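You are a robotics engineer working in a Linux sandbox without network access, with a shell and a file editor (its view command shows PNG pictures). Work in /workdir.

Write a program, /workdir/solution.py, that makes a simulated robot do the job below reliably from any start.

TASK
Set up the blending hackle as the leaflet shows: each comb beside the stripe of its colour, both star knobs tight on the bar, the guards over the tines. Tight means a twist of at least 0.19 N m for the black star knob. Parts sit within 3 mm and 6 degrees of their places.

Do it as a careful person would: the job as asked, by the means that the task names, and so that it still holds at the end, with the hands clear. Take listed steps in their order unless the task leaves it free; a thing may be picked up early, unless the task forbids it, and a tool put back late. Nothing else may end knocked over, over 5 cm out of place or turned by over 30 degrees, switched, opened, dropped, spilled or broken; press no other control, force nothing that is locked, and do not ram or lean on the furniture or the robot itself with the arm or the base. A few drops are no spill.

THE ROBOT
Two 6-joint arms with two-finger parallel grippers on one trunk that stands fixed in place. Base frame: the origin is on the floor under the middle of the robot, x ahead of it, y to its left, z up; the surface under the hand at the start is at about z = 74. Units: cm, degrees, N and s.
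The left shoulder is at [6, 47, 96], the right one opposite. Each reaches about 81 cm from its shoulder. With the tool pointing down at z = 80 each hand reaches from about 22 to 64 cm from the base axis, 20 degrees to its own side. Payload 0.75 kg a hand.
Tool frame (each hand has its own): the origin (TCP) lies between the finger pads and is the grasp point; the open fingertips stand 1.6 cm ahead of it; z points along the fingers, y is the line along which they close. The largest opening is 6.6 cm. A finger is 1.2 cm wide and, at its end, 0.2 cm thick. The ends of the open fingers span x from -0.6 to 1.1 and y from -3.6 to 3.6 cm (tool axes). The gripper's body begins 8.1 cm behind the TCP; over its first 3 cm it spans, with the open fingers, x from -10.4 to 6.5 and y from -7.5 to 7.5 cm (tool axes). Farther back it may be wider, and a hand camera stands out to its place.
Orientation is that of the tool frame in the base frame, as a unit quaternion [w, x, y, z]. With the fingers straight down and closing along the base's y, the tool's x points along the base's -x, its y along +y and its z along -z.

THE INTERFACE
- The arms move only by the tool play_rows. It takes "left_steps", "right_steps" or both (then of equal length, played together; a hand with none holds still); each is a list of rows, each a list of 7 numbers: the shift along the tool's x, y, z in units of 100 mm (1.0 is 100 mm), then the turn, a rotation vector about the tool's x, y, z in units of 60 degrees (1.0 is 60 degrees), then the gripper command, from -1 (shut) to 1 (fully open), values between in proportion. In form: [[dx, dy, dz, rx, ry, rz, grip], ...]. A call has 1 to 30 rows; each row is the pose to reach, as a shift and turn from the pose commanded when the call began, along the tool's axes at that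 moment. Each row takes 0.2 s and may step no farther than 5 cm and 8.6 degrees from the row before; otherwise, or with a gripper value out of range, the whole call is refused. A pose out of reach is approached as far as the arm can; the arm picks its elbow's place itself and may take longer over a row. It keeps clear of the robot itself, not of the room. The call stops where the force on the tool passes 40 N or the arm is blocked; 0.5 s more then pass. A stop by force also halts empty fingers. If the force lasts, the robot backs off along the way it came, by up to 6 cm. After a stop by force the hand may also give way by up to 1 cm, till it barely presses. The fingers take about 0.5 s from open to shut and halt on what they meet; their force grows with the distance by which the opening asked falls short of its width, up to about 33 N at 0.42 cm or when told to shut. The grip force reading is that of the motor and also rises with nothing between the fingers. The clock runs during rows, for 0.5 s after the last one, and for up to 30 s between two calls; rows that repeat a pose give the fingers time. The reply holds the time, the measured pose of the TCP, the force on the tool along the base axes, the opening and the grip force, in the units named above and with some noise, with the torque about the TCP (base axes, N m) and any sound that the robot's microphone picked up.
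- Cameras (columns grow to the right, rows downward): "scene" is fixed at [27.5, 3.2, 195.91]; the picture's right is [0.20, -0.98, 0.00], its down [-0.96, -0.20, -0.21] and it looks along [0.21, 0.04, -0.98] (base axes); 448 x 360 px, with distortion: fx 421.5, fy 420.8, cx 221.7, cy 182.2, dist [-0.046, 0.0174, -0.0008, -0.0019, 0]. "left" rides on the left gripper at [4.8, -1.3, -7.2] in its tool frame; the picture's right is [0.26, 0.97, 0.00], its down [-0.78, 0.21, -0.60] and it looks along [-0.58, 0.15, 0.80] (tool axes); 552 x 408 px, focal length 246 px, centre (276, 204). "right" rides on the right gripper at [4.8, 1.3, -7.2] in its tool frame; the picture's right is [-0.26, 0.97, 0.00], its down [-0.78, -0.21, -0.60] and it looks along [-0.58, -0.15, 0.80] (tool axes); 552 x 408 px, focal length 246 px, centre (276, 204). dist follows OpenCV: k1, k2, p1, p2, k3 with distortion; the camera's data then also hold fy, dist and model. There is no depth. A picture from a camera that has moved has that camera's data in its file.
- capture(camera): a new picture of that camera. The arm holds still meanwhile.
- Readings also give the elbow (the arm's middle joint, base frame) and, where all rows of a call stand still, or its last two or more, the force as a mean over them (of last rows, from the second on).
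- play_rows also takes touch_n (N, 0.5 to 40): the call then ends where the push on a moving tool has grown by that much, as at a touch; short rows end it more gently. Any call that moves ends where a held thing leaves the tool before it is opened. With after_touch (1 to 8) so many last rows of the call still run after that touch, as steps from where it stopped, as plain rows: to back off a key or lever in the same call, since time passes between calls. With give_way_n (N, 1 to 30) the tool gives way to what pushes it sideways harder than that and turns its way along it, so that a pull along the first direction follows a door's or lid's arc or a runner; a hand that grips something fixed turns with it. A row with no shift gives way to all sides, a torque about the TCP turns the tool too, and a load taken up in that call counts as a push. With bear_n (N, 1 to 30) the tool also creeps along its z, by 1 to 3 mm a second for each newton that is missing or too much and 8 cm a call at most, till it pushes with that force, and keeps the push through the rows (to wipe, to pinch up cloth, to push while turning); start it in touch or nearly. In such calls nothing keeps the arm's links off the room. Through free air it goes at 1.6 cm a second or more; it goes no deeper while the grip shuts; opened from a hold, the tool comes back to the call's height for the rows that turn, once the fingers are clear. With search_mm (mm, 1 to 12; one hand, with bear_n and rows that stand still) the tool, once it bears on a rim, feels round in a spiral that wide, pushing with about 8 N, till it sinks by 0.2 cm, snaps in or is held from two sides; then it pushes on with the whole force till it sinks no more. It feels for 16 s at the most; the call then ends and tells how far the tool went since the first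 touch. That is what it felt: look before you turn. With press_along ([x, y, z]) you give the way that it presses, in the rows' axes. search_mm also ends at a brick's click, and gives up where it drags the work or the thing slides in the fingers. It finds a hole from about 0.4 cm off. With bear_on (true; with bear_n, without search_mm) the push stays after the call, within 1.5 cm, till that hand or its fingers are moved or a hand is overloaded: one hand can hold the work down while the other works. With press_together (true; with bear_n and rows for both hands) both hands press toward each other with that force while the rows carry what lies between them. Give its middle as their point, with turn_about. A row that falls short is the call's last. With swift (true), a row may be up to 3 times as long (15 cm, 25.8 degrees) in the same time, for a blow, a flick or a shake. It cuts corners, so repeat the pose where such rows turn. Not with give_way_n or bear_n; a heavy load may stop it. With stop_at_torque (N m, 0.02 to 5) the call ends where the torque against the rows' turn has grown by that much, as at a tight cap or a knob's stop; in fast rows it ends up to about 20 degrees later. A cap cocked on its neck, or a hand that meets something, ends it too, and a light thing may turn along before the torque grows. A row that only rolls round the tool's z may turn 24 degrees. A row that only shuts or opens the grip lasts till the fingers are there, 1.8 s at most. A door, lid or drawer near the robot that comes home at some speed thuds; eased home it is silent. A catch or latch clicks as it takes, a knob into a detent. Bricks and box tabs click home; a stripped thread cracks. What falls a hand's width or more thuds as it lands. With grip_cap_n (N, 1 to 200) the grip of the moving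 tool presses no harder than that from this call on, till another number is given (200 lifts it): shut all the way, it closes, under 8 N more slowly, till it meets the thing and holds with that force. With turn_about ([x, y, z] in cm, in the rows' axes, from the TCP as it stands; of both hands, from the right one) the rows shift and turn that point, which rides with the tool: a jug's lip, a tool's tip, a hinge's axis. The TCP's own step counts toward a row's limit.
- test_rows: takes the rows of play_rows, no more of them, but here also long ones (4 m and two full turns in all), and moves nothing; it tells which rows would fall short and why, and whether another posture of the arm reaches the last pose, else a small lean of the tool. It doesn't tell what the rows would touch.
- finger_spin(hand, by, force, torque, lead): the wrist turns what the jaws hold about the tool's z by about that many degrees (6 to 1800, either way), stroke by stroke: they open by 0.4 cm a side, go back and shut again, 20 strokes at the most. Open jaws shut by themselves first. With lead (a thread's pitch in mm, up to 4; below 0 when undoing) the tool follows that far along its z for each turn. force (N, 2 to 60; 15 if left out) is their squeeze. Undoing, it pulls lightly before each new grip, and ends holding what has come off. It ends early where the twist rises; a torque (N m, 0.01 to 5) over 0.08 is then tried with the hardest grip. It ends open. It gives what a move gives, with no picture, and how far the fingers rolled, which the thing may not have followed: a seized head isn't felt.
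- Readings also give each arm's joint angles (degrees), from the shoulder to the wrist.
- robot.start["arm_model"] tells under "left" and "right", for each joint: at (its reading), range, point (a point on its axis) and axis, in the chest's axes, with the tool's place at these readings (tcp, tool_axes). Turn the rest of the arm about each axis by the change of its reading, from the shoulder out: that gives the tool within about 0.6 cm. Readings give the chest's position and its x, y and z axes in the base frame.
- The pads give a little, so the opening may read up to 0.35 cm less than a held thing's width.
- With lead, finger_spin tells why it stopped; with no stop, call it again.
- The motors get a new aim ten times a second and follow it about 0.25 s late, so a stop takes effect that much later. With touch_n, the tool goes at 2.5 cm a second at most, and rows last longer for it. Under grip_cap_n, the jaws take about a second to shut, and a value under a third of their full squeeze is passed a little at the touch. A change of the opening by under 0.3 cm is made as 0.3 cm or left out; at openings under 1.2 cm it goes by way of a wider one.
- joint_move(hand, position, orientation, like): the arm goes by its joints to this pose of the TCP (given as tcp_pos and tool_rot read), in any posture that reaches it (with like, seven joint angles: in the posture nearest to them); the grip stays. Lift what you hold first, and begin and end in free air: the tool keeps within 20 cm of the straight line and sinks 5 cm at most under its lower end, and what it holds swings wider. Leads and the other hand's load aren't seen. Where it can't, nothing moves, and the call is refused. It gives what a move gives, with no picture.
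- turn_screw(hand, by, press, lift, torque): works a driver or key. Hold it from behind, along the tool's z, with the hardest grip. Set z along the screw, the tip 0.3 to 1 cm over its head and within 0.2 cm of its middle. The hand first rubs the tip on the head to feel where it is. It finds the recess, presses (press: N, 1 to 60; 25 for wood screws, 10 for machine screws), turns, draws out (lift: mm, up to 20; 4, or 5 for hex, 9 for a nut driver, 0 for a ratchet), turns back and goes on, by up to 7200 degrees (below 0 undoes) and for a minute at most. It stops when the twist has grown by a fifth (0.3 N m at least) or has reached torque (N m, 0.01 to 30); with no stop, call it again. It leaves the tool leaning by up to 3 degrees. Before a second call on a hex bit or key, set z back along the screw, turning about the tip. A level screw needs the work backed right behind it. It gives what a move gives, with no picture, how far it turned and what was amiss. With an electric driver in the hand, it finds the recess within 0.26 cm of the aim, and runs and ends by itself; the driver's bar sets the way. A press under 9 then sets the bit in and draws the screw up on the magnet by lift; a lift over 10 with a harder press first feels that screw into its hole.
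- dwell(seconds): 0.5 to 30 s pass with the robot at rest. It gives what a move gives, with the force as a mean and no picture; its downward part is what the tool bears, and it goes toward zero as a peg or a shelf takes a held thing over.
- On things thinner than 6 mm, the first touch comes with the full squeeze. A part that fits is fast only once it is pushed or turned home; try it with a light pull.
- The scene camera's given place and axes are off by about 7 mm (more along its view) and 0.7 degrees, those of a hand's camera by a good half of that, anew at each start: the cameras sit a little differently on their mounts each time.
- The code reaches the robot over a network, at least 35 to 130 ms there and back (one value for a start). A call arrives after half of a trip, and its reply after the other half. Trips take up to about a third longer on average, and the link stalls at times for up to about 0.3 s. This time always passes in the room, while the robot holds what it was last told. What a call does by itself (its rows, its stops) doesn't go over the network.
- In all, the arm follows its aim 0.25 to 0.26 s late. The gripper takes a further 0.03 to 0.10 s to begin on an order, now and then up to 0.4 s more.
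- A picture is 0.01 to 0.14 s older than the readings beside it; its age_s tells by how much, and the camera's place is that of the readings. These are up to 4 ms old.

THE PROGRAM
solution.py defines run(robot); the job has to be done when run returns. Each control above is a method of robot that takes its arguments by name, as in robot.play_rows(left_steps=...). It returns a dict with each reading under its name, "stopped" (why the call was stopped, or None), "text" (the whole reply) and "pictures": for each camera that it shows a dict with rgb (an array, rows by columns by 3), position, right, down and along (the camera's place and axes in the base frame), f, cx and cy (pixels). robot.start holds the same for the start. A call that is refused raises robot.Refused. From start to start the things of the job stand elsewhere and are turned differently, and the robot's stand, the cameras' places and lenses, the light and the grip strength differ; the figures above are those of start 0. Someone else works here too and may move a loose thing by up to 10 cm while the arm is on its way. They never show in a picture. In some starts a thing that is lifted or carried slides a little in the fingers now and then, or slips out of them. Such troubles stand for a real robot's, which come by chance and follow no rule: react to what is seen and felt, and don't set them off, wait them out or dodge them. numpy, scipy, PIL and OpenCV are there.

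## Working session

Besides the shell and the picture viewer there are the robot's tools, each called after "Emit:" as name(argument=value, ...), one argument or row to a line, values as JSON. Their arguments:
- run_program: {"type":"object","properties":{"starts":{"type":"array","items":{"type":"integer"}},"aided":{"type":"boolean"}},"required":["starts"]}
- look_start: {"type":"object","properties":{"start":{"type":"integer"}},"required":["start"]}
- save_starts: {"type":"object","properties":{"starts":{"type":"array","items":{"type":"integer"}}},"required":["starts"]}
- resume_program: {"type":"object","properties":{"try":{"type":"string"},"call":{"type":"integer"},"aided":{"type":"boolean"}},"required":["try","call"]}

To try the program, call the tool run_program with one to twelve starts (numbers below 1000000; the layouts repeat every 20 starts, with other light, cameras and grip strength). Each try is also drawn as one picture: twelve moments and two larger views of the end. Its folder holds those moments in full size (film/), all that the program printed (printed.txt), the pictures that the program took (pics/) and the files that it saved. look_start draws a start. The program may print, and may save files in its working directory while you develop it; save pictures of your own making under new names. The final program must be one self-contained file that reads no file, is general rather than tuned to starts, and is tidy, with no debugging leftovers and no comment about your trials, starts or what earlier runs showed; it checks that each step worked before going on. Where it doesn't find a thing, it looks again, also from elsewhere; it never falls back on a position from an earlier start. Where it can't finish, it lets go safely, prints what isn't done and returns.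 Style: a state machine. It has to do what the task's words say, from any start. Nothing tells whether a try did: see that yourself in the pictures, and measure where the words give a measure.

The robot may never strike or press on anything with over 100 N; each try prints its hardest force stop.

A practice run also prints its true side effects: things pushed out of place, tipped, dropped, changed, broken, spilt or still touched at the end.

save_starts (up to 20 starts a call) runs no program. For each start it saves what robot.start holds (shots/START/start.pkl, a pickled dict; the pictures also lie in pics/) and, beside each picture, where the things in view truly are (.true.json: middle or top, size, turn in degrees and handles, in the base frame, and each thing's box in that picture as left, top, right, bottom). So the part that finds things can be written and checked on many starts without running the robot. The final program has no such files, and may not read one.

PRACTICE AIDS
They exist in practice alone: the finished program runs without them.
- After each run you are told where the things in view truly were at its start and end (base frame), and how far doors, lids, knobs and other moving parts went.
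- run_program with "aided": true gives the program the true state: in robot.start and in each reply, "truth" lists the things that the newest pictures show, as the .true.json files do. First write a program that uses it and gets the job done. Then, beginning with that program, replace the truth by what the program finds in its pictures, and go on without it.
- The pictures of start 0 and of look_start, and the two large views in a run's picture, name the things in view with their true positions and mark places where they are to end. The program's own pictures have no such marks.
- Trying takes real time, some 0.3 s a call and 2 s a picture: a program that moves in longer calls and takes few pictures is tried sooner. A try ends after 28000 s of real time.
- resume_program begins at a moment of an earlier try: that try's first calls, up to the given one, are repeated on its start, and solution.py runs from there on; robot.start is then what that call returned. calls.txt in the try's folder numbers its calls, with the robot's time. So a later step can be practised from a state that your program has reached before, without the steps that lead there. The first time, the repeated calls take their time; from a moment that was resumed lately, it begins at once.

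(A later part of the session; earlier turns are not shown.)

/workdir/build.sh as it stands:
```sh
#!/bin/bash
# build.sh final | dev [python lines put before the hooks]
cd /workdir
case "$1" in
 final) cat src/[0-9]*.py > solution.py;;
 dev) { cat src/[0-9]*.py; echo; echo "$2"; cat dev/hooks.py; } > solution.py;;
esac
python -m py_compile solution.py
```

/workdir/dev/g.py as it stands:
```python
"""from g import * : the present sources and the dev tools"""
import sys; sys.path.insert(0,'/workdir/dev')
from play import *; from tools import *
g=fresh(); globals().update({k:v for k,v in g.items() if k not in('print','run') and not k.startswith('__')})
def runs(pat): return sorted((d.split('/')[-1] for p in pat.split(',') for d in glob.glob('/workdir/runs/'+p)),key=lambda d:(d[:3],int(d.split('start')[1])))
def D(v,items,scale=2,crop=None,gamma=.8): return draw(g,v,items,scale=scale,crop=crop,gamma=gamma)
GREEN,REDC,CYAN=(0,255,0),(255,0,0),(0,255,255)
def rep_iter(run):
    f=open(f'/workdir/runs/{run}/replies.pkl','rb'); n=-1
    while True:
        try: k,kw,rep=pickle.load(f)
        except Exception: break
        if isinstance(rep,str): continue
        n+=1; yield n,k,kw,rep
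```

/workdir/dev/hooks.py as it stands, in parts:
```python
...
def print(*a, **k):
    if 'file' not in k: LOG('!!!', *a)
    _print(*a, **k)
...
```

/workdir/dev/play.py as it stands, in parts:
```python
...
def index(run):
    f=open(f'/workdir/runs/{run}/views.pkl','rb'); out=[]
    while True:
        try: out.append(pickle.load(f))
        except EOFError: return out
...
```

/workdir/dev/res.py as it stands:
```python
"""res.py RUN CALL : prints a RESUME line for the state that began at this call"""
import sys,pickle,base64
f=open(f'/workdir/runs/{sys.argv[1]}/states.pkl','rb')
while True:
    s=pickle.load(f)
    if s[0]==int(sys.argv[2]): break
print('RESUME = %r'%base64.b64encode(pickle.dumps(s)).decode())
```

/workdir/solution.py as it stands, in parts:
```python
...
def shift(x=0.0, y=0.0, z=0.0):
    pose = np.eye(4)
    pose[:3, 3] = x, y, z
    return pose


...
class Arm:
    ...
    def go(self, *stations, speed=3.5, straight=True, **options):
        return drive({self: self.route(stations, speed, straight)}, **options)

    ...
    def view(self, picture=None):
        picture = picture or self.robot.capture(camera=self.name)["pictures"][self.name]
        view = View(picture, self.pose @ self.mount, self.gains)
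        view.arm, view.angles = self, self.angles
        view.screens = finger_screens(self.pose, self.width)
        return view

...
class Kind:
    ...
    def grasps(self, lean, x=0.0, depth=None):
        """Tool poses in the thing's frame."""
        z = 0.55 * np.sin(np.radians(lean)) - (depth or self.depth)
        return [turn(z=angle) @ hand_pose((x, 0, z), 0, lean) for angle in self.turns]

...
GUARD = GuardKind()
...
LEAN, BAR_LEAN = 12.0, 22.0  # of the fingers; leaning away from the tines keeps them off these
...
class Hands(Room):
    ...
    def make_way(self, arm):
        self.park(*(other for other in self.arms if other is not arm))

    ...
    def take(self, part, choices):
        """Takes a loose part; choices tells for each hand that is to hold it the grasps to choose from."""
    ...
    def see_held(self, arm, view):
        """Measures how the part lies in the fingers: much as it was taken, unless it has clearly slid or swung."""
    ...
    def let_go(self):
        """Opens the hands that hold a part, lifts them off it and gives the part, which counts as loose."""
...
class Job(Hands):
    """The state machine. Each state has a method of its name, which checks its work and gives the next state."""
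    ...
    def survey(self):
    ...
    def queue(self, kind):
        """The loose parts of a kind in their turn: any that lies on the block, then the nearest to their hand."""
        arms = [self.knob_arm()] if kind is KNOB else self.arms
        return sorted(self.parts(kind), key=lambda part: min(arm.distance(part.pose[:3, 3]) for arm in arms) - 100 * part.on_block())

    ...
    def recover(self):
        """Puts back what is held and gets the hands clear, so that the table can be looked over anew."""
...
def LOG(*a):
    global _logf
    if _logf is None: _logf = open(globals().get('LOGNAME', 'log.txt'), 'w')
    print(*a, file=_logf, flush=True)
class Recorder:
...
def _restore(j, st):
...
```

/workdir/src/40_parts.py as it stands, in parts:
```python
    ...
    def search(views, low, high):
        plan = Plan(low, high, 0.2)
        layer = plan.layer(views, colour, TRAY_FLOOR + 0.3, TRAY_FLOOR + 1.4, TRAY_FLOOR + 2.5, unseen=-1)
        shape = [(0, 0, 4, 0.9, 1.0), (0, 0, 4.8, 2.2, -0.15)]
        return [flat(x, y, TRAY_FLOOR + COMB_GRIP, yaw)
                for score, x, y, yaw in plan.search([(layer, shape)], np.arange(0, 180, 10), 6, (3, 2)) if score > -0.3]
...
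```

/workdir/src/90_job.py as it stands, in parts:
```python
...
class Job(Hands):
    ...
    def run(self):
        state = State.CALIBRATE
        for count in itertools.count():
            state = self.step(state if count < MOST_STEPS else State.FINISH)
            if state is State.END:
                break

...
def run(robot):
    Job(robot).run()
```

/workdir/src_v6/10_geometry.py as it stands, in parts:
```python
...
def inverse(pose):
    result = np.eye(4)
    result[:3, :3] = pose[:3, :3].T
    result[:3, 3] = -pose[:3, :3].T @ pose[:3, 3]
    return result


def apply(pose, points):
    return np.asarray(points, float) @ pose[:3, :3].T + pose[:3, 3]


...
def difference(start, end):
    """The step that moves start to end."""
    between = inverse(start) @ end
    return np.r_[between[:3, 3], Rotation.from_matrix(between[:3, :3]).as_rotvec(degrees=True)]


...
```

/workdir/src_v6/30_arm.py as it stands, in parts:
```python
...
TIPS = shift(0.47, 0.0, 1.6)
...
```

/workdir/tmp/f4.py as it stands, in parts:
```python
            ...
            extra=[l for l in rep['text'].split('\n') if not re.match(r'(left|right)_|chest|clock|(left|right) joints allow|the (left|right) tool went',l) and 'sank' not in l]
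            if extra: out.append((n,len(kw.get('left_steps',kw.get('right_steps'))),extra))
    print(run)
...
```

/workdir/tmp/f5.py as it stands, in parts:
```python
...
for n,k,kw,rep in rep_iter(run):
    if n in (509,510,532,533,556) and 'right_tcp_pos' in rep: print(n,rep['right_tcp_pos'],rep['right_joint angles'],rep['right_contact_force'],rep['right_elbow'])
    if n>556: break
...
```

```bash
cd /workdir && sed -n '1020,1036p' runs/033_start312/log.txt | cut -c1-200; grep -A7 "spot.*guard" runs/033_start312/log.txt | tail -n +9 | head -34| cut -c1-100;  echo -----; sed -n '1172,1187p' runs/033_start315/log.txt | cut -c1-200; python - <<'E'
from PIL import Image
import glob
fs=sorted(glob.glob('/workdir/runs/033_start312/film/*')); print(fs[-3:])
E
```

```text
  askew   
=== GUARD #712 t1302 real 1593
    #713 t1308 r rows 16 tip [ 37.31 -40.49  80.48] miss [0.09 0.15 0.12] lean 12 w 3.95 F [1.4, 0.9, 4.2] 
  sight #714r share 0.97 n 148 guard [ 43.63 -41.22  77.7 ] yaw 175 tilt 0 off [ 0.01  0.07 -0.04 -0.25  0.01 -0.1 ]
    #715 grip r 2.9 -> 2.85 0.1
    #716 t1311 r rows 6 tip [ 38.08 -40.71  75.86] miss [-0.06  0.05 -0.05] lean 12 w 2.85 F [0.5, 0.5, 4.7] 
    #717 grip r 0.0 -> 1.48 24.2
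    #718 t1314 r rows 5 tip [ 37.85 -40.78  78.52] miss [-0.24 -0.09 -0.32] lean 12 w 1.48 F [-0.3, 0.2, -7.7] 
  see_held #719r share 0.99 n 150 guard moved [ 0.01  0.05  0.07 -0.07  0.24 -0.44]
#720 STOP play_rows {} clock: 1317.7
!!! guard: the right arm was stopped: stopped in row 12 (right hand): the held thing left the tool; the commanded pose is now the measured one
=== RECOVER #720 t1318 real 1603
    #721 grip r 2.3 -> 2.32 0.1
    #722 t1320 r rows 5 tip [ 40.67 -26.21  92.33] miss [-0.14 -0.11 -0.45] lean 11 w 2.32 F [1.7, 0.7, -6.2] 
=== SURVEY #722 t1320 real 1605
    #723 t1323 r rows 9 tip [ 29.05 -34.82 106.07] miss [0.05 0.18 0.07] lean 10 w 2.32 F [6.5, 4.0, 2.5] 
    #724 t1324 l rows 5 tip [ 25.96  37.74 103.62] miss [-0.01  0.05 -0.1 ] lean 10 w 6.57 F [4.7, -2.8, 3.1] 
--
  spot  share 0.75 n 50 guard edge 21.6 
      [ 46.81 -31.05  77.72] yaw 178 tilt 0 0.99 132
      [ 43.02 -41.49  81.78] yaw 175 tilt 17 0.71 86
      [ 43.64 -41.15  77.74] yaw 175 tilt 0 0.98 126
      [ 46.82 -31.05  77.71] yaw -2 tilt 0 0.99 132
      [ 37.43 -40.45  77.27] yaw 175 tilt 1 0.70 86
      [ 50.13 -41.6   77.52] yaw 175 tilt 0 0.67 85
      [ 53.67 -31.26  77.86] yaw -2 tilt 1 0.74 82
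--
  spot  share 0.00 n 9 guard edge 21.6 
      [ 47.14 -30.99  77.27] yaw 178 tilt 1 0.88 108
      [ 48.22 -21.75  91.36] yaw -151 tilt 1 0.00 9
      [ 46.78 -31.14  77.72] yaw 178 tilt 1 0.87 110
      [ 39.24 -30.44  77.96] yaw 68 tilt 3 0.46 50
      [49.32 42.69 77.72] yaw -0 tilt 1 0.67 72
      [ 53.62 -31.36  77.76] yaw 178 tilt 1 0.63 75
      [ 52.01 -35.25  77.71] yaw 85 tilt 10 0.58 49
--
  spot  share 0.48 n 48 guard edge 21.6 
      [ 47.2  -31.07  77.65] yaw 178 tilt 1 0.93 98
      [42.52 41.91 76.56] yaw -0 tilt 4 0.67 80
      [ 47.21 -31.1   77.7 ] yaw 178 tilt 1 0.93 98
      [ 40.37 -27.07  77.87] yaw 70 tilt 12 0.77 85
      [ 53.93 -31.36  77.71] yaw 178 tilt 0 0.69 82
      [31.69 57.13 77.94] yaw -1 tilt 1 0.48 48
      [ 51.84 -35.4   77.5 ] yaw 85 tilt 10 0.52 51
--
  spot  share 0.66 n 19 guard edge 21.6 
      [ 46.73 -31.16  77.86] yaw 178 tilt 0 0.88 117
      [ 40.75 -26.84  77.43] yaw 66 tilt 6 0.66 53
      [ 46.73 -31.17  77.89] yaw 178 tilt 0 0.88 118
      [ 41.24 -26.63  77.87] yaw 69 tilt 1 0.62 38
      [ 51.04 -31.23  77.65] yaw 178 tilt 1 0.76 96
-----
=== CHOOSE #783 t1412 real 1725
  askew   ASKEW 0 [(array([-0.12,  1.74]), 1.1, 3)]
=== GUARD #783 t1412 real 1725
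    #784 t1417 r rows 21 tip [ 44.11 -39.61  80.46] miss [0.06 0.04 0.18] lean 12 w 4.0 F [1.6, 0.1, 3.4] 
  sight #785r share 0.99 n 149 guard [ 50.27 -40.41  77.59] yaw 172 tilt 3 off [ 0.17  0.03 -0.07 -0.72  3.28 -0.73]
    #786 grip r 2.9 -> 2.88 0.0
    #787 t1420 r rows 7 tip [ 44.9  -39.65  75.49] miss [-0.02  0.03 -0.  ] lean 15 w 2.88 F [0.4, 0.1, 3.7] 
    #788 grip r 0.0 -> 1.48 33.0
    #789 t1423 r rows 5 tip [ 44.79 -39.67  78.24] miss [-0.15 -0.07 -0.24] lean 15 w 1.48 F [0.1, 0.3, -7.3] 
  see_held #790r share 0.97 n 113 guard moved [-0.01  0.01  0.01  0.04  0.07 -0.09]
#791 STOP play_rows {} clock: 1425.7
!!! guard: the right arm was stopped: stopped in row 6 (right hand): the held thing left the tool; the commanded pose is now the measured one
=== RECOVER #791 t1426 real 1734
    #792 grip r 2.3 -> 2.32 0.0
    #793 t1428 r rows 5 tip [ 44.59 -38.91  91.72] miss [-0.1  -0.04 -0.42] lean 14 w 2.32 F [2.2, 0.2, -6.0] 
=== SURVEY #793 t1428 real 1736
['/workdir/runs/033_start312/film/09_1131s.png', '/workdir/runs/033_start312/film/10_1328s.png', '/workdir/runs/033_start312/film/11_1572s.png']
```

View /workdir/runs/033_start312/film.png

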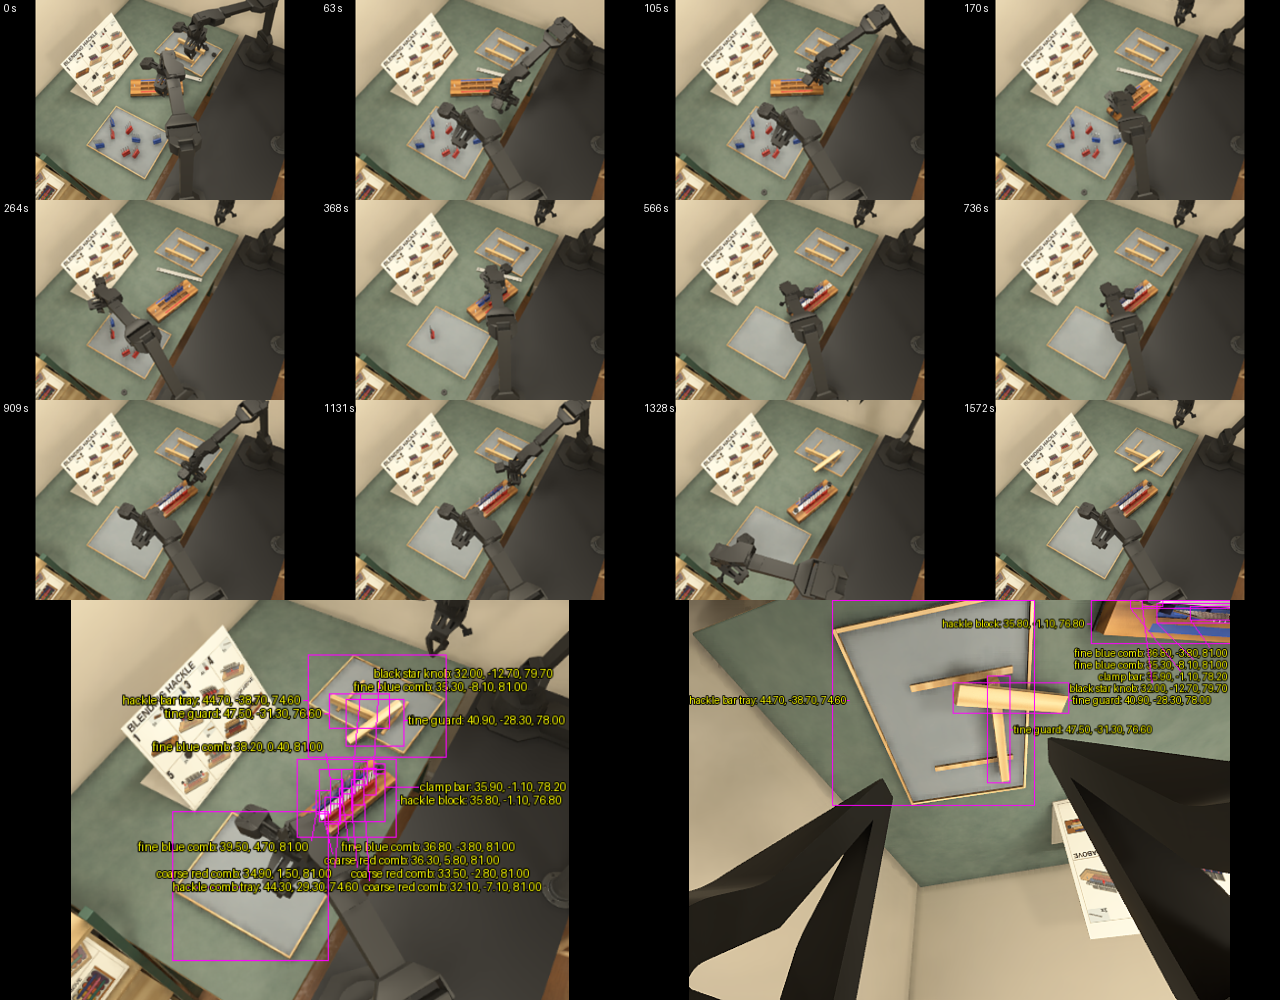

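```bash
cd /workdir && grep -H "!!!.*left the tool" runs/*/log.txt | sed -E 's/runs\/([^/]*)\/log.txt:!!! (\w+):.*row ([0-9]+).*/\1 \2 row \3/' ; echo; for r in 025 026 027 028 033; do ls -d runs/${r}_* | wc -l; done | tr '\n' ' '; echo; python - <<'E'
import re,glob,collections
# slides seen in the fingers
for f in sorted(glob.glob('/workdir/runs/0[23]*/log.txt')):
    if f.split('/')[-2][:3] not in('025','026','027','028','033'): continue
    out=[];last=None
    for l in open(f):
        m=re.search(r'see_held #(\d+)(\w) share (\S+) n \d+ (.*) moved',l)
        if l.startswith('==='): st=l.split()[1]
        if 'SOUND' in l: out.append(st+':'+l.strip()[:30])
    if out: print(f.split('/')[-2],out)
E
```

```text
025_start118 bar row 5
025_start118 bar row 5
025_start118 bar row 3
025_start118 bar row 3
028_start201 guard row 7
028_start204 bar row 11
028_start215 stage row 23
028_start218 bar row 5
028_start218 bar row 7
033_start312 guard row 5
033_start312 guard row 12
033_start315 guard row 6

12 1 1 12 12 
028_start215 ["STAGE:#25 SOUND ['heard: thud']"]
```

```bash
cd /workdir && cat > tmp/v6.py <<'E'
import sys; sys.path.insert(0,'/workdir/dev')
from g import *
for run,ns in(('033_start312',(684,685,718,720)),('033_start315',(789,791))):
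  for n,k,kw,rep in rep_iter(run):
    if n in ns: print(run[-3:],n,rep['clock'],rep['right_tcp_pos'],rep['right_grip_width'],rep['right_grip_force'],rep['right_contact_force'],len(kw['right_steps']),np.round(np.array(kw['right_steps'])[:,2]*10,1)[:14], rep['text'].split('\n')[-2:][0][:100])
E
python tmp/v6.py; grep -n "left the tool" -B12 runs/028_start201/log.txt | cut -c1-170 | head -30; cat runs/033_start312/printed.txt | head -5; ls runs/033_start312
```

```text
312 684 1263.9 [39.01, -41.09, 77.78] 1.48 24.1 [0.7, 0.2, 5.7] 2 [0. 0.] chest position: [0.0, -0.01, 96.01]
312 685 1265.8 [38.84, -41.11, 80.58] 0.0 18.8 [0.8, 0.8, 1.8] 5 [-1.2 -2.4 -3.1 -3.4 -3.5] chest axes: [[1.0, 0.0, 0.0], [0.0, 1.0, 0.0], [0.0, 0.0, 1.0]]
312 718 1314.2 [38.49, -40.78, 80.39] 1.48 23.9 [-0.3, 0.2, -7.7] 5 [-1.1 -2.3 -3.  -3.3 -3.5] chest position: [0.0, -0.01, 96.01]
312 720 1317.7 [41.38, -25.93, 91.1] 0.0 19.0 [-0.4, -0.3, -0.9] 22 [-0.5 -2.9 -5.4 -7.8 -9.6 -9.1 -9.  -9.  -9.  -9.  -9.  -9.  -9.1 -9.1] chest axes: [[1.0, 0.0, 0.0], [0.0, 1.0, 0.0], [0.0, 0.0, 1.0]]
315 789 1423.2 [45.28, -39.82, 80.12] 1.48 33.6 [0.1, 0.3, -7.3] 5 [-1.4 -2.5 -3.3 -3.6 -3.7] chest position: [0.02, -0.01, 96.0]
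315 791 1425.7 [45.11, -38.91, 90.55] 0.0 25.8 [0.3, -0.6, 1.7] 29 [ -1.7  -4.1  -6.5  -8.9 -10.1  -9.4  -9.3  -9.3  -9.4  -9.4  -9.4  -9.6  -9.7  -9.8] chest axes: [[1.0, 0.0, 0.0], [0.0, 1.0, 0.0], [0.0, 0.0, 1.0]]
1043-  tighten #711r share 0.68 n 71 TIGHT height 0.12
1044-=== CHOOSE #718 t1377 real 2357
1045-  askew   
1046-=== GUARD #718 t1377 real 2357
1047-    #719 t1381 r rows 18 tip [ 36.64 -35.15  81.06] miss [0.49 0.14 0.1 ] lean 12 w 3.87 F [1.8, 0.1, 4.3] 
1048-  sight #720r share 1.00 n 149 guard [ 42.34 -35.9   77.81] yaw 173 tilt 0 off [ 0.22 -0.11  0.14  0.32 -0.08 -0.14]
1049-    #721 grip r 2.9 -> 2.88 0.1
1050-    #722 t1384 r rows 6 tip [ 36.96 -35.25  76.78] miss [0.08 0.01 0.07] lean 12 w 2.88 F [1.8, 1.1, 3.5] 
1051-    #723 grip r 0.0 -> 1.5 33.2
1052-    #724 t1387 r rows 5 tip [ 36.58 -35.37  79.59] miss [-0.35 -0.11 -0.15] lean 12 w 1.5 F [-0.7, -0.8, -7.1] 
1053-  see_held #725r share 0.90 n 127 guard moved [-0.03 -0.   -0.01  0.04  0.23  0.03]
1054-#726 STOP play_rows {} clock: 1390.3
1055:!!! guard: the right arm was stopped: stopped in row 7 (right hand): the held thing left the tool; the commanded pose is now the measured one
guard: the right arm was stopped: stopped in row 5 (right hand): the held thing left the tool; the commanded pose is now the measured one
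guard: the right arm was stopped: stopped in row 12 (right hand): the held thing left the tool; the commanded pose is now the measured one
guard: the fingers can't get at the guard
guard: the guard is not where it was
guard: the guard is not where it was
calls.txt
film
film.png
log.txt
pics
printed.txt
replies.pkl
solution.py
states.pkl
views.pkl
```

```bash
cd /workdir && cat > tmp/v7.py <<'E'
import sys; sys.path.insert(0,'/workdir/dev')
from g import *
import zlib
for run in runs('028_*,033_*'):
    last={}; out=[]
    for n,hand,chain,loc,z in index(run):
        st=pickle.loads(zlib.decompress(z))
        for a in st['arms']:
            if a['part'] is None: last.pop(a['name'],None); continue
            kind=st['parts'][a['part'][1]]['kind'][1]
            if a['name'] in last and last[a['name']][0]==a['part']:
                h0,h1=last[a['name']][1],a['hold']
                p=apply(inverse(h0),TIPS[:3,3]); d=apply(inverse(h1),TIPS[:3,3])-p; r=difference(h0,h1)[3:]
                if np.linalg.norm(d)>.4 or np.linalg.norm(r)>5 and kind!='knob': out.append('%s#%d %s %s'%(kind[:4],n,np.round(d,1),np.round(r).astype(int)))
            last[a['name']]=(a['part'],a['hold'])
    if out: print(run[:3],run[-3:],re.sub(r'\s+',' ',' | '.join(out))[:420])
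E
python tmp/v7.py
```

```text
028 204 guar#902 [-0.2 0.3 -0.7] [-2 -1 0] | guar#904 [ 0.2 -0.2 0.6] [ 2 -2 0]
028 205 blue#129 [-0.4 0. 0. ] [0 4 0] | blue#135 [ 0.4 0. -0.1] [ 0 -4 0]
028 206 red #179 [0. 0. 0.1] [ 0 -5 0] | red #245 [-0. -0. 0.5] [0 0 0]
028 207 bar#82 [-0.2 0. -0.3] [-1 -1 0] | guar#862 [-0.2 -0.2 -0.4] [ 1 -1 0] | guar#868 [0.2 0.2 0.4] [-1 1 -1] | guar#925 [-0.1 -0.2 -0.5] [1 1 0] | guar#936 [0.1 0.2 0.4] [-1 0 0] | guar#980 [0.2 0.1 0.3] [0 0 0]
028 208 blue#207 [ 0.5 -0. -0.1] [ 0 -4 -1] | guar#921 [-0.8 0. -0.5] [0 0 0] | guar#990 [-0.1 0.1 -0.4] [-1 0 0]
028 209 bar#258 [-0.2 0. -0.5] [-1 -1 -1]
028 215 blue#171 [0.1 0.1 0.7] [0 0 0] | red #263 [-0. 0. 0.4] [0 0 0] | red #287 [ 0.2 0. -0. ] [ -1 -13 -1] | red #289 [0.1 0. 0.2] [ 1 -6 0] | red #329 [ 0. -0. 0.4] [0 0 0] | red #345 [0. 0. 0.] [0 6 0] | bar#362 [-0.6 0.1 0.2] [0 0 0] | bar#393 [-0.5 -0. -0.7] [ 0 -4 0] | bar#591 [-0.3 -0. -0.7] [ 0 -1 0] | bar#749 [-0.1 -0. -0.1] [ 2 -5 0] | bar#782 [ 0.2 -0.1 -0.4] [3 0 0]
028 216 guar#763 [0.1 0.2 0.5] [-1 -1 0] | guar#814 [0.1 0.1 0.4] [0 0 0]
028 217 blue#174 [0.2 0.1 0.7] [-1 1 0]
028 218 guar#897 [ 0.3 -0.1 -0.5] [ 0 2 -1] | guar#913 [-0.6 0.2 -0. ] [-1 -1 2] | guar#1029 [-0.3 0.2 -0.5] [-1 -1 0] | guar#1031 [ 0.2 -0.1 0.3] [0 1 0] | guar#1042 [-0.1 0.1 -0.4] [0 1 0]
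028 219 guar#798 [ 0.5 0. -0.5] [ 0 -2 0] | guar#844 [0.1 0.1 0.4] [-1 0 0]
033 302 blue#268 [0.2 0. 0.6] [0 0 0] | knob#414 [-0.1 0. 0.4] [ 0 -2 1] | guar#825 [-0.1 0.2 -0.4] [-1 -2 0]
033 303 bar#249 [ 1.3 -0. -0.5] [0 0 0]
033 310 bar#394 [-0.1 -0. -0.4] [ 0 -1 -1]
033 311 bar#239 [-0.9 0. -0.3] [0 0 0]
033 312 red #236 [-0.1 -0. 0.5] [0 0 0]
033 317 blue#183 [-0.2 -0.1 -0.8] [0 0 0] | bar#283 [ 0.4 -0.1 0.1] [0 0 0]
```

```bash
cd /workdir && grep -h "CONFIRM bar" runs/033_*/log.txt | sed -E 's/.*#([0-9]+[lr]) share [0-9.]+ n ([0-9]+) CONFIRM bar (\w+) shares (\[[^]]*\]).*/\1 n\2 \3 \4/' | tr '\n' ';'; echo; n=$(grep -n "=== INSPECT" runs/033_start313/log.txt | head -1 | cut -d: -f1); tail -n +$n runs/033_start313/log.txt | grep "CONFIRM" | cut -c1-150; cat > dev/ex16.py <<'E'

# ---- carrying experiment
def TRUTH(j, tag):
    rep = j.robot.capture(camera='scene')
    T = rep.get('truth') or []
    if isinstance(T, dict): T = T.get('things', T)
    LOG('TRUTH', tag, '#%d' % j.robot.n, [(t['name'][:6], t['centre'], t['yaw'], t['tilt']) for t in T if 'guard' in t['name']])
def experiment(j):
    j.kind = GUARD; arm = j.right; j.make_way(arm)
    for k, x in enumerate([0, 0, 0, 0, 0, 0, 0, 0, 0, 0, 5.5, 5.5, 5.5, 5.5, 5.5, 5.5, 5.5, 5.5]):
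        try:
            LOG('=== TRY', k, x)
            guard = j.queue(GUARD)[0]; home = guard.pose
            j.take(guard, {arm: GUARD.grasps(LEAN, -x)}); first = arm.hold; home = guard.pose
            for dy in (-1, 1, -1, 1, 0):
                arm.go(shift(0, dy * .5, 1.2) @ home @ inverse(arm.hold), *[shift(dx, dy * .5, 1.2) @ home @ inverse(arm.hold) for dx in (1, 0)], speed=.4)
            j.see_held(arm, arm.view())
            LOG('SLID', k, x, difference(first, arm.hold))
            arm.go(shift(z=-.1) @ home @ inverse(arm.hold), speed=.6, free=False); j.let_go()
        except Trouble as e:
            LOG('TROUBLE', k, x, e); j.recover(); TRUTH(j, k); j.survey()
def run(robot):
    global JOB
    import base64
    r = Recorder(robot); JOB = Job(r)
    n, name, st = _pickle.loads(base64.b64decode(RESUME)); _restore(JOB, st); r.n = n
    r.start = dict(r.start, pictures={h: robot.capture(camera=h)['pictures'][h] for h in ('left', 'right')})
    try: experiment(JOB)
    except Exception as e: LOG(_tb.format_exc()); print('EXC', repr(e))
E
./build.sh dev "" && cat dev/ex16.py >> solution.py && python dev/res.py 033_start312 679 >> solution.py && python -m py_compile solution.py
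```

```text
324r n140 True [0.93];834l n39 True [0.93];293r n157 True [0.96];763l n36 True [0.95];794l n35 True [0.95];401r n139 True [0.9];910l n32 True [0.94];304r n154 True [0.99];756l n28 True [0.8];293r n157 True [0.96];788l n35 True [0.9];427l n37 False [0.38 0.39];463r n140 True [0.92];946l n47 True [1.];273r n132 True [0.87];284r n153 True [0.93];328r n153 True [0.95];814r n26 False [0.7  0.62 0.47 0.53];316r n135 True [0.91];800l n58 True [0.91];846l n45 True [0.83];323r n149 True [1.];851l n31 True [0.72 0.84];317r n121 True [0.92];837r n54 True [0.78];864r n52 True [0.76];987r n53 True [0.79];
  seated #806r share 0.83 n 39 CONFIRM blue comb True shares [0.83] views 1 [ 0.01 -0.    0.   -0.01 -0.02  0.03]
  seated #806r share 0.76 n 25 CONFIRM blue comb True shares [0.76] views 1 [ 0.   -0.02  0.01 -0.05  0.01  0.09]
  seated #810r share 0.96 n 49 CONFIRM blue comb True shares [0.61 0.7  0.96] views 3 [ 0.01  0.01 -0.    0.03 -0.01  0.05]
  seated #808r share 0.97 n 30 CONFIRM blue comb True shares [0.97] views 3 [-0.01 -0.02  0.   -0.06  0.02 -0.12]
  seated #814r share 0.88 n 44 CONFIRM red comb True shares [0.72 0.88] views 5 [ 0.01  0.02  0.    0.05 -0.05  0.09]
  seated #814r share 0.79 n 34 CONFIRM red comb True shares [0.79] views 5 [ 0.02  0.04  0.02  0.15 -0.04  0.03]
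  seated #814r share 0.76 n 28 CONFIRM red comb True shares [0.76] views 5 [-0.    0.02  0.01  0.07  0.02 -0.02]
  seated #814r share 0.93 n 27 CONFIRM red comb True shares [0.93] views 5 [-0.02  0.04  0.    0.13  0.05  0.09]
  seated #814r share 0.53 n 26 CONFIRM bar False shares [0.7  0.62 0.47 0.53] views 5 [-0.   -0.02 -0.02  0.    0.07 -0.18]
  seated #817l share 1.00 n 59 CONFIRM knob True shares [0.74 1.  ] views 6 [ -0.02  -0.01  -0.01  -0.07   0.09 -24.59]
  seated #806r share 1.00 n 54 CONFIRM knob True shares [1.] views 6 [-0.01 -0.02 -0.02  0.1  -0.01 -3.05]
  seated #820r share 0.98 n 103 CONFIRM guard True shares [0.98] views 1 [-0.06 -0.05  0.02  1.25 -0.13 -0.61]
  seated #822r share 0.98 n 147 CONFIRM guard True shares [0.98] views 1 [ 0.02  0.1  -0.   -3.17 -0.25  0.11]
```

Emit:
resume_program(
  try="033_start312",
  call=679,
  aided=true,
)

```text
start 312: the program ran to its end; ended at 1749 s after 326 calls; force stops 0; side effects: none; picture: runs/034_start312/film.png
truly, at the start (base frame, cm): hackle block middle [47.9, -4.6, 76.8], turned -148.0 degrees; fine blue comb middle [54.9, 39.2, 79.2], turned 40.0 degrees; fine blue comb middle [41.1, 27.9, 79.2], turned 21.0 degrees; fine blue comb middle [31.8, 23.3, 79.2], turned 48.0 degrees; fine blue comb middle [57.0, 25.8, 79.2], turned 136.0 degrees; coarse red comb middle [53.1, 31.3, 79.2], turned 130.0 degrees; coarse red comb middle [41.7, 36.1, 79.2], turned -118.0 degrees; coarse red comb middle [47.0, 25.2, 79.2], turned 82.0 degrees; coarse red comb middle [37.4, 34.1, 79.2], turned -94.0 degrees; clamp bar middle [41.4, -19.4, 74.6], turned -169.0 degrees; tine guard middle [47.5, -31.2, 76.6], turned -2.0 degrees; tine guard middle [44.5, -41.7, 76.6],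 turned -5.0 degrees; black star knob middle [29.5, -42.8, 75.5], turned 72.0 degrees; black star knob middle [35.3, -45.2, 75.5], turned -169.0 degrees; hackle comb tray middle [44.3, 29.3, 74.6], turned -90.0 degrees; hackle bar tray middle [44.7, -38.7, 74.6], turned -95.0 degrees
truly, at the end (base frame, cm): hackle block middle [35.8, -1.1, 76.8], turned -108.0 degrees; fine blue comb middle [38.2, 0.4, 81.0], turned -108.0 degrees; fine blue comb middle [36.8, -3.8, 81.0], turned -108.0 degrees; fine blue comb middle [35.3, -8.1, 81.0], turned 72.0 degrees; fine blue comb middle [39.5, 4.7, 81.0], turned 72.0 degrees; coarse red comb middle [36.3, 5.8, 81.0], turned 72.0 degrees; coarse red comb middle [33.5, -2.8, 81.0], turned 72.0 degrees; coarse red comb middle [34.9, 1.5, 81.0], turned 72.0 degrees; coarse red comb middle [32.1, -7.1, 81.0], turned -108.0 degrees; clamp bar middle [35.9, -1.1, 78.2], turned -108.0 degrees; tine guard middle [47.5, -31.2, 76.6], turned -2.0 degrees; tine guard middle [46.4, -41.7, 76.6], turned -7.0 degrees; black star knob middle [39.6, 10.4, 79.7], turned -156.0 degrees; black star knob middle [32.0, -12.7, 79.7], turned -25.0 degrees; hackle bar tray middle [44.7, -38.7, 74.6], turned -95.0 degrees; hackle comb tray middle [44.3, 29.3, 74.6], turned -90.0 degrees
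```

```bash
cd /workdir; grep -E "SLID|TROUBLE|TRUTH" runs/034_start312/log.txt | head -80; cat dev/ex16.py; wc -l src/*
```

```text
TROUBLE 0 0 the right arm was stopped: stopped in row 5 (right hand): the held thing left the tool; the commanded pose is now the measured one
TRUTH 0 #688 [('tine g', [47.5, -31.2, 76.6], -2.0, 0), ('tine g', [44.5, -41.9, 76.6], -5.0, 0)]
SLID 1 0 [ 0.01 -0.    0.01 -0.02 -0.03 -0.02]
SLID 2 0 [ 0.14  0.01 -0.   -0.12  0.32  0.1 ]
SLID 3 0 [ 0.02 -0.    0.    0.04  0.03  0.01]
SLID 4 0 [-0.    0.    0.    0.03 -0.03 -0.02]
SLID 5 0 [ 0.02 -0.    0.   -0.02  0.02  0.03]
SLID 6 0 [-0.03  0.   -0.    0.03 -0.05 -0.03]
SLID 7 0 [ 0.06 -0.   -0.08  0.04  4.05  0.13]
SLID 8 0 [ 0.    0.    0.   -0.05  0.02 -0.01]
SLID 9 0 [ 0.02 -0.    0.01  0.07 -0.02 -0.03]
TROUBLE 10 5.5 the right arm was stopped: stopped in row 5 (right hand): the held thing left the tool; the commanded pose is now the measured one
TRUTH 10 #866 [('tine g', [47.5, -31.2, 76.6], -2.0, 0), ('tine g', [46.1, -41.8, 76.6], -6.0, 0)]
SLID 11 5.5 [ 0.   -0.01  0.   -0.18 -0.06  0.1 ]
SLID 12 5.5 [-0.01  0.01 -0.02 -0.13  0.04 -0.  ]
SLID 13 5.5 [ 0.   -0.   -0.   -0.04 -0.07  0.03]
SLID 14 5.5 [-0.07 -0.   -0.27 -0.29 -2.38  0.14]
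SLID 15 5.5 [ 0.   -0.01  0.   -0.05 -0.04  0.09]
SLID 16 5.5 [ 0.    0.   -0.   -0.01 -0.06 -0.03]
SLID 17 5.5 [-0.    0.01 -0.01  0.04 -0.03 -0.07]

# ---- carrying experiment
def TRUTH(j, tag):
    rep = j.robot.capture(camera='scene')
    T = rep.get('truth') or []
    if isinstance(T, dict): T = T.get('things', T)
    LOG('TRUTH', tag, '#%d' % j.robot.n, [(t['name'][:6], t['centre'], t['yaw'], t['tilt']) for t in T if 'guard' in t['name']])
def experiment(j):
    j.kind = GUARD; arm = j.right; j.make_way(arm)
    for k, x in enumerate([0, 0, 0, 0, 0, 0, 0, 0, 0, 0, 5.5, 5.5, 5.5, 5.5, 5.5, 5.5, 5.5, 5.5]):
        try:
            LOG('=== TRY', k, x)
            guard = j.queue(GUARD)[0]; home = guard.pose
            j.take(guard, {arm: GUARD.grasps(LEAN, -x)}); first = arm.hold; home = guard.pose
            for dy in (-1, 1, -1, 1, 0):
                arm.go(shift(0, dy * .5, 1.2) @ home @ inverse(arm.hold), *[shift(dx, dy * .5, 1.2) @ home @ inverse(arm.hold) for dx in (1, 0)], speed=.4)
            j.see_held(arm, arm.view())
            LOG('SLID', k, x, difference(first, arm.hold))
            arm.go(shift(z=-.1) @ home @ inverse(arm.hold), speed=.6, free=False); j.let_go()
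        except Trouble as e:
            LOG('TROUBLE', k, x, e); j.recover(); TRUTH(j, k); j.survey()
def run(robot):
    global JOB
    import base64
    r = Recorder(robot); JOB = Job(r)
    n, name, st = _pickle.loads(base64.b64decode(RESUME)); _restore(JOB, st); r.n = n
    r.start = dict(r.start, pictures={h: robot.capture(camera=h)['pictures'][h] for h in ('left', 'right')})
    try: experiment(JOB)
    except Exception as e: LOG(_tb.format_exc()); print('EXC', repr(e))
   125 src/10_geometry.py
   290 src/20_vision.py
   398 src/30_arm.py
   354 src/40_parts.py
   167 src/50_room.py
    92 src/60_tow.py
   361 src/70_hands.py
   439 src/90_job.py
  2226 total
```

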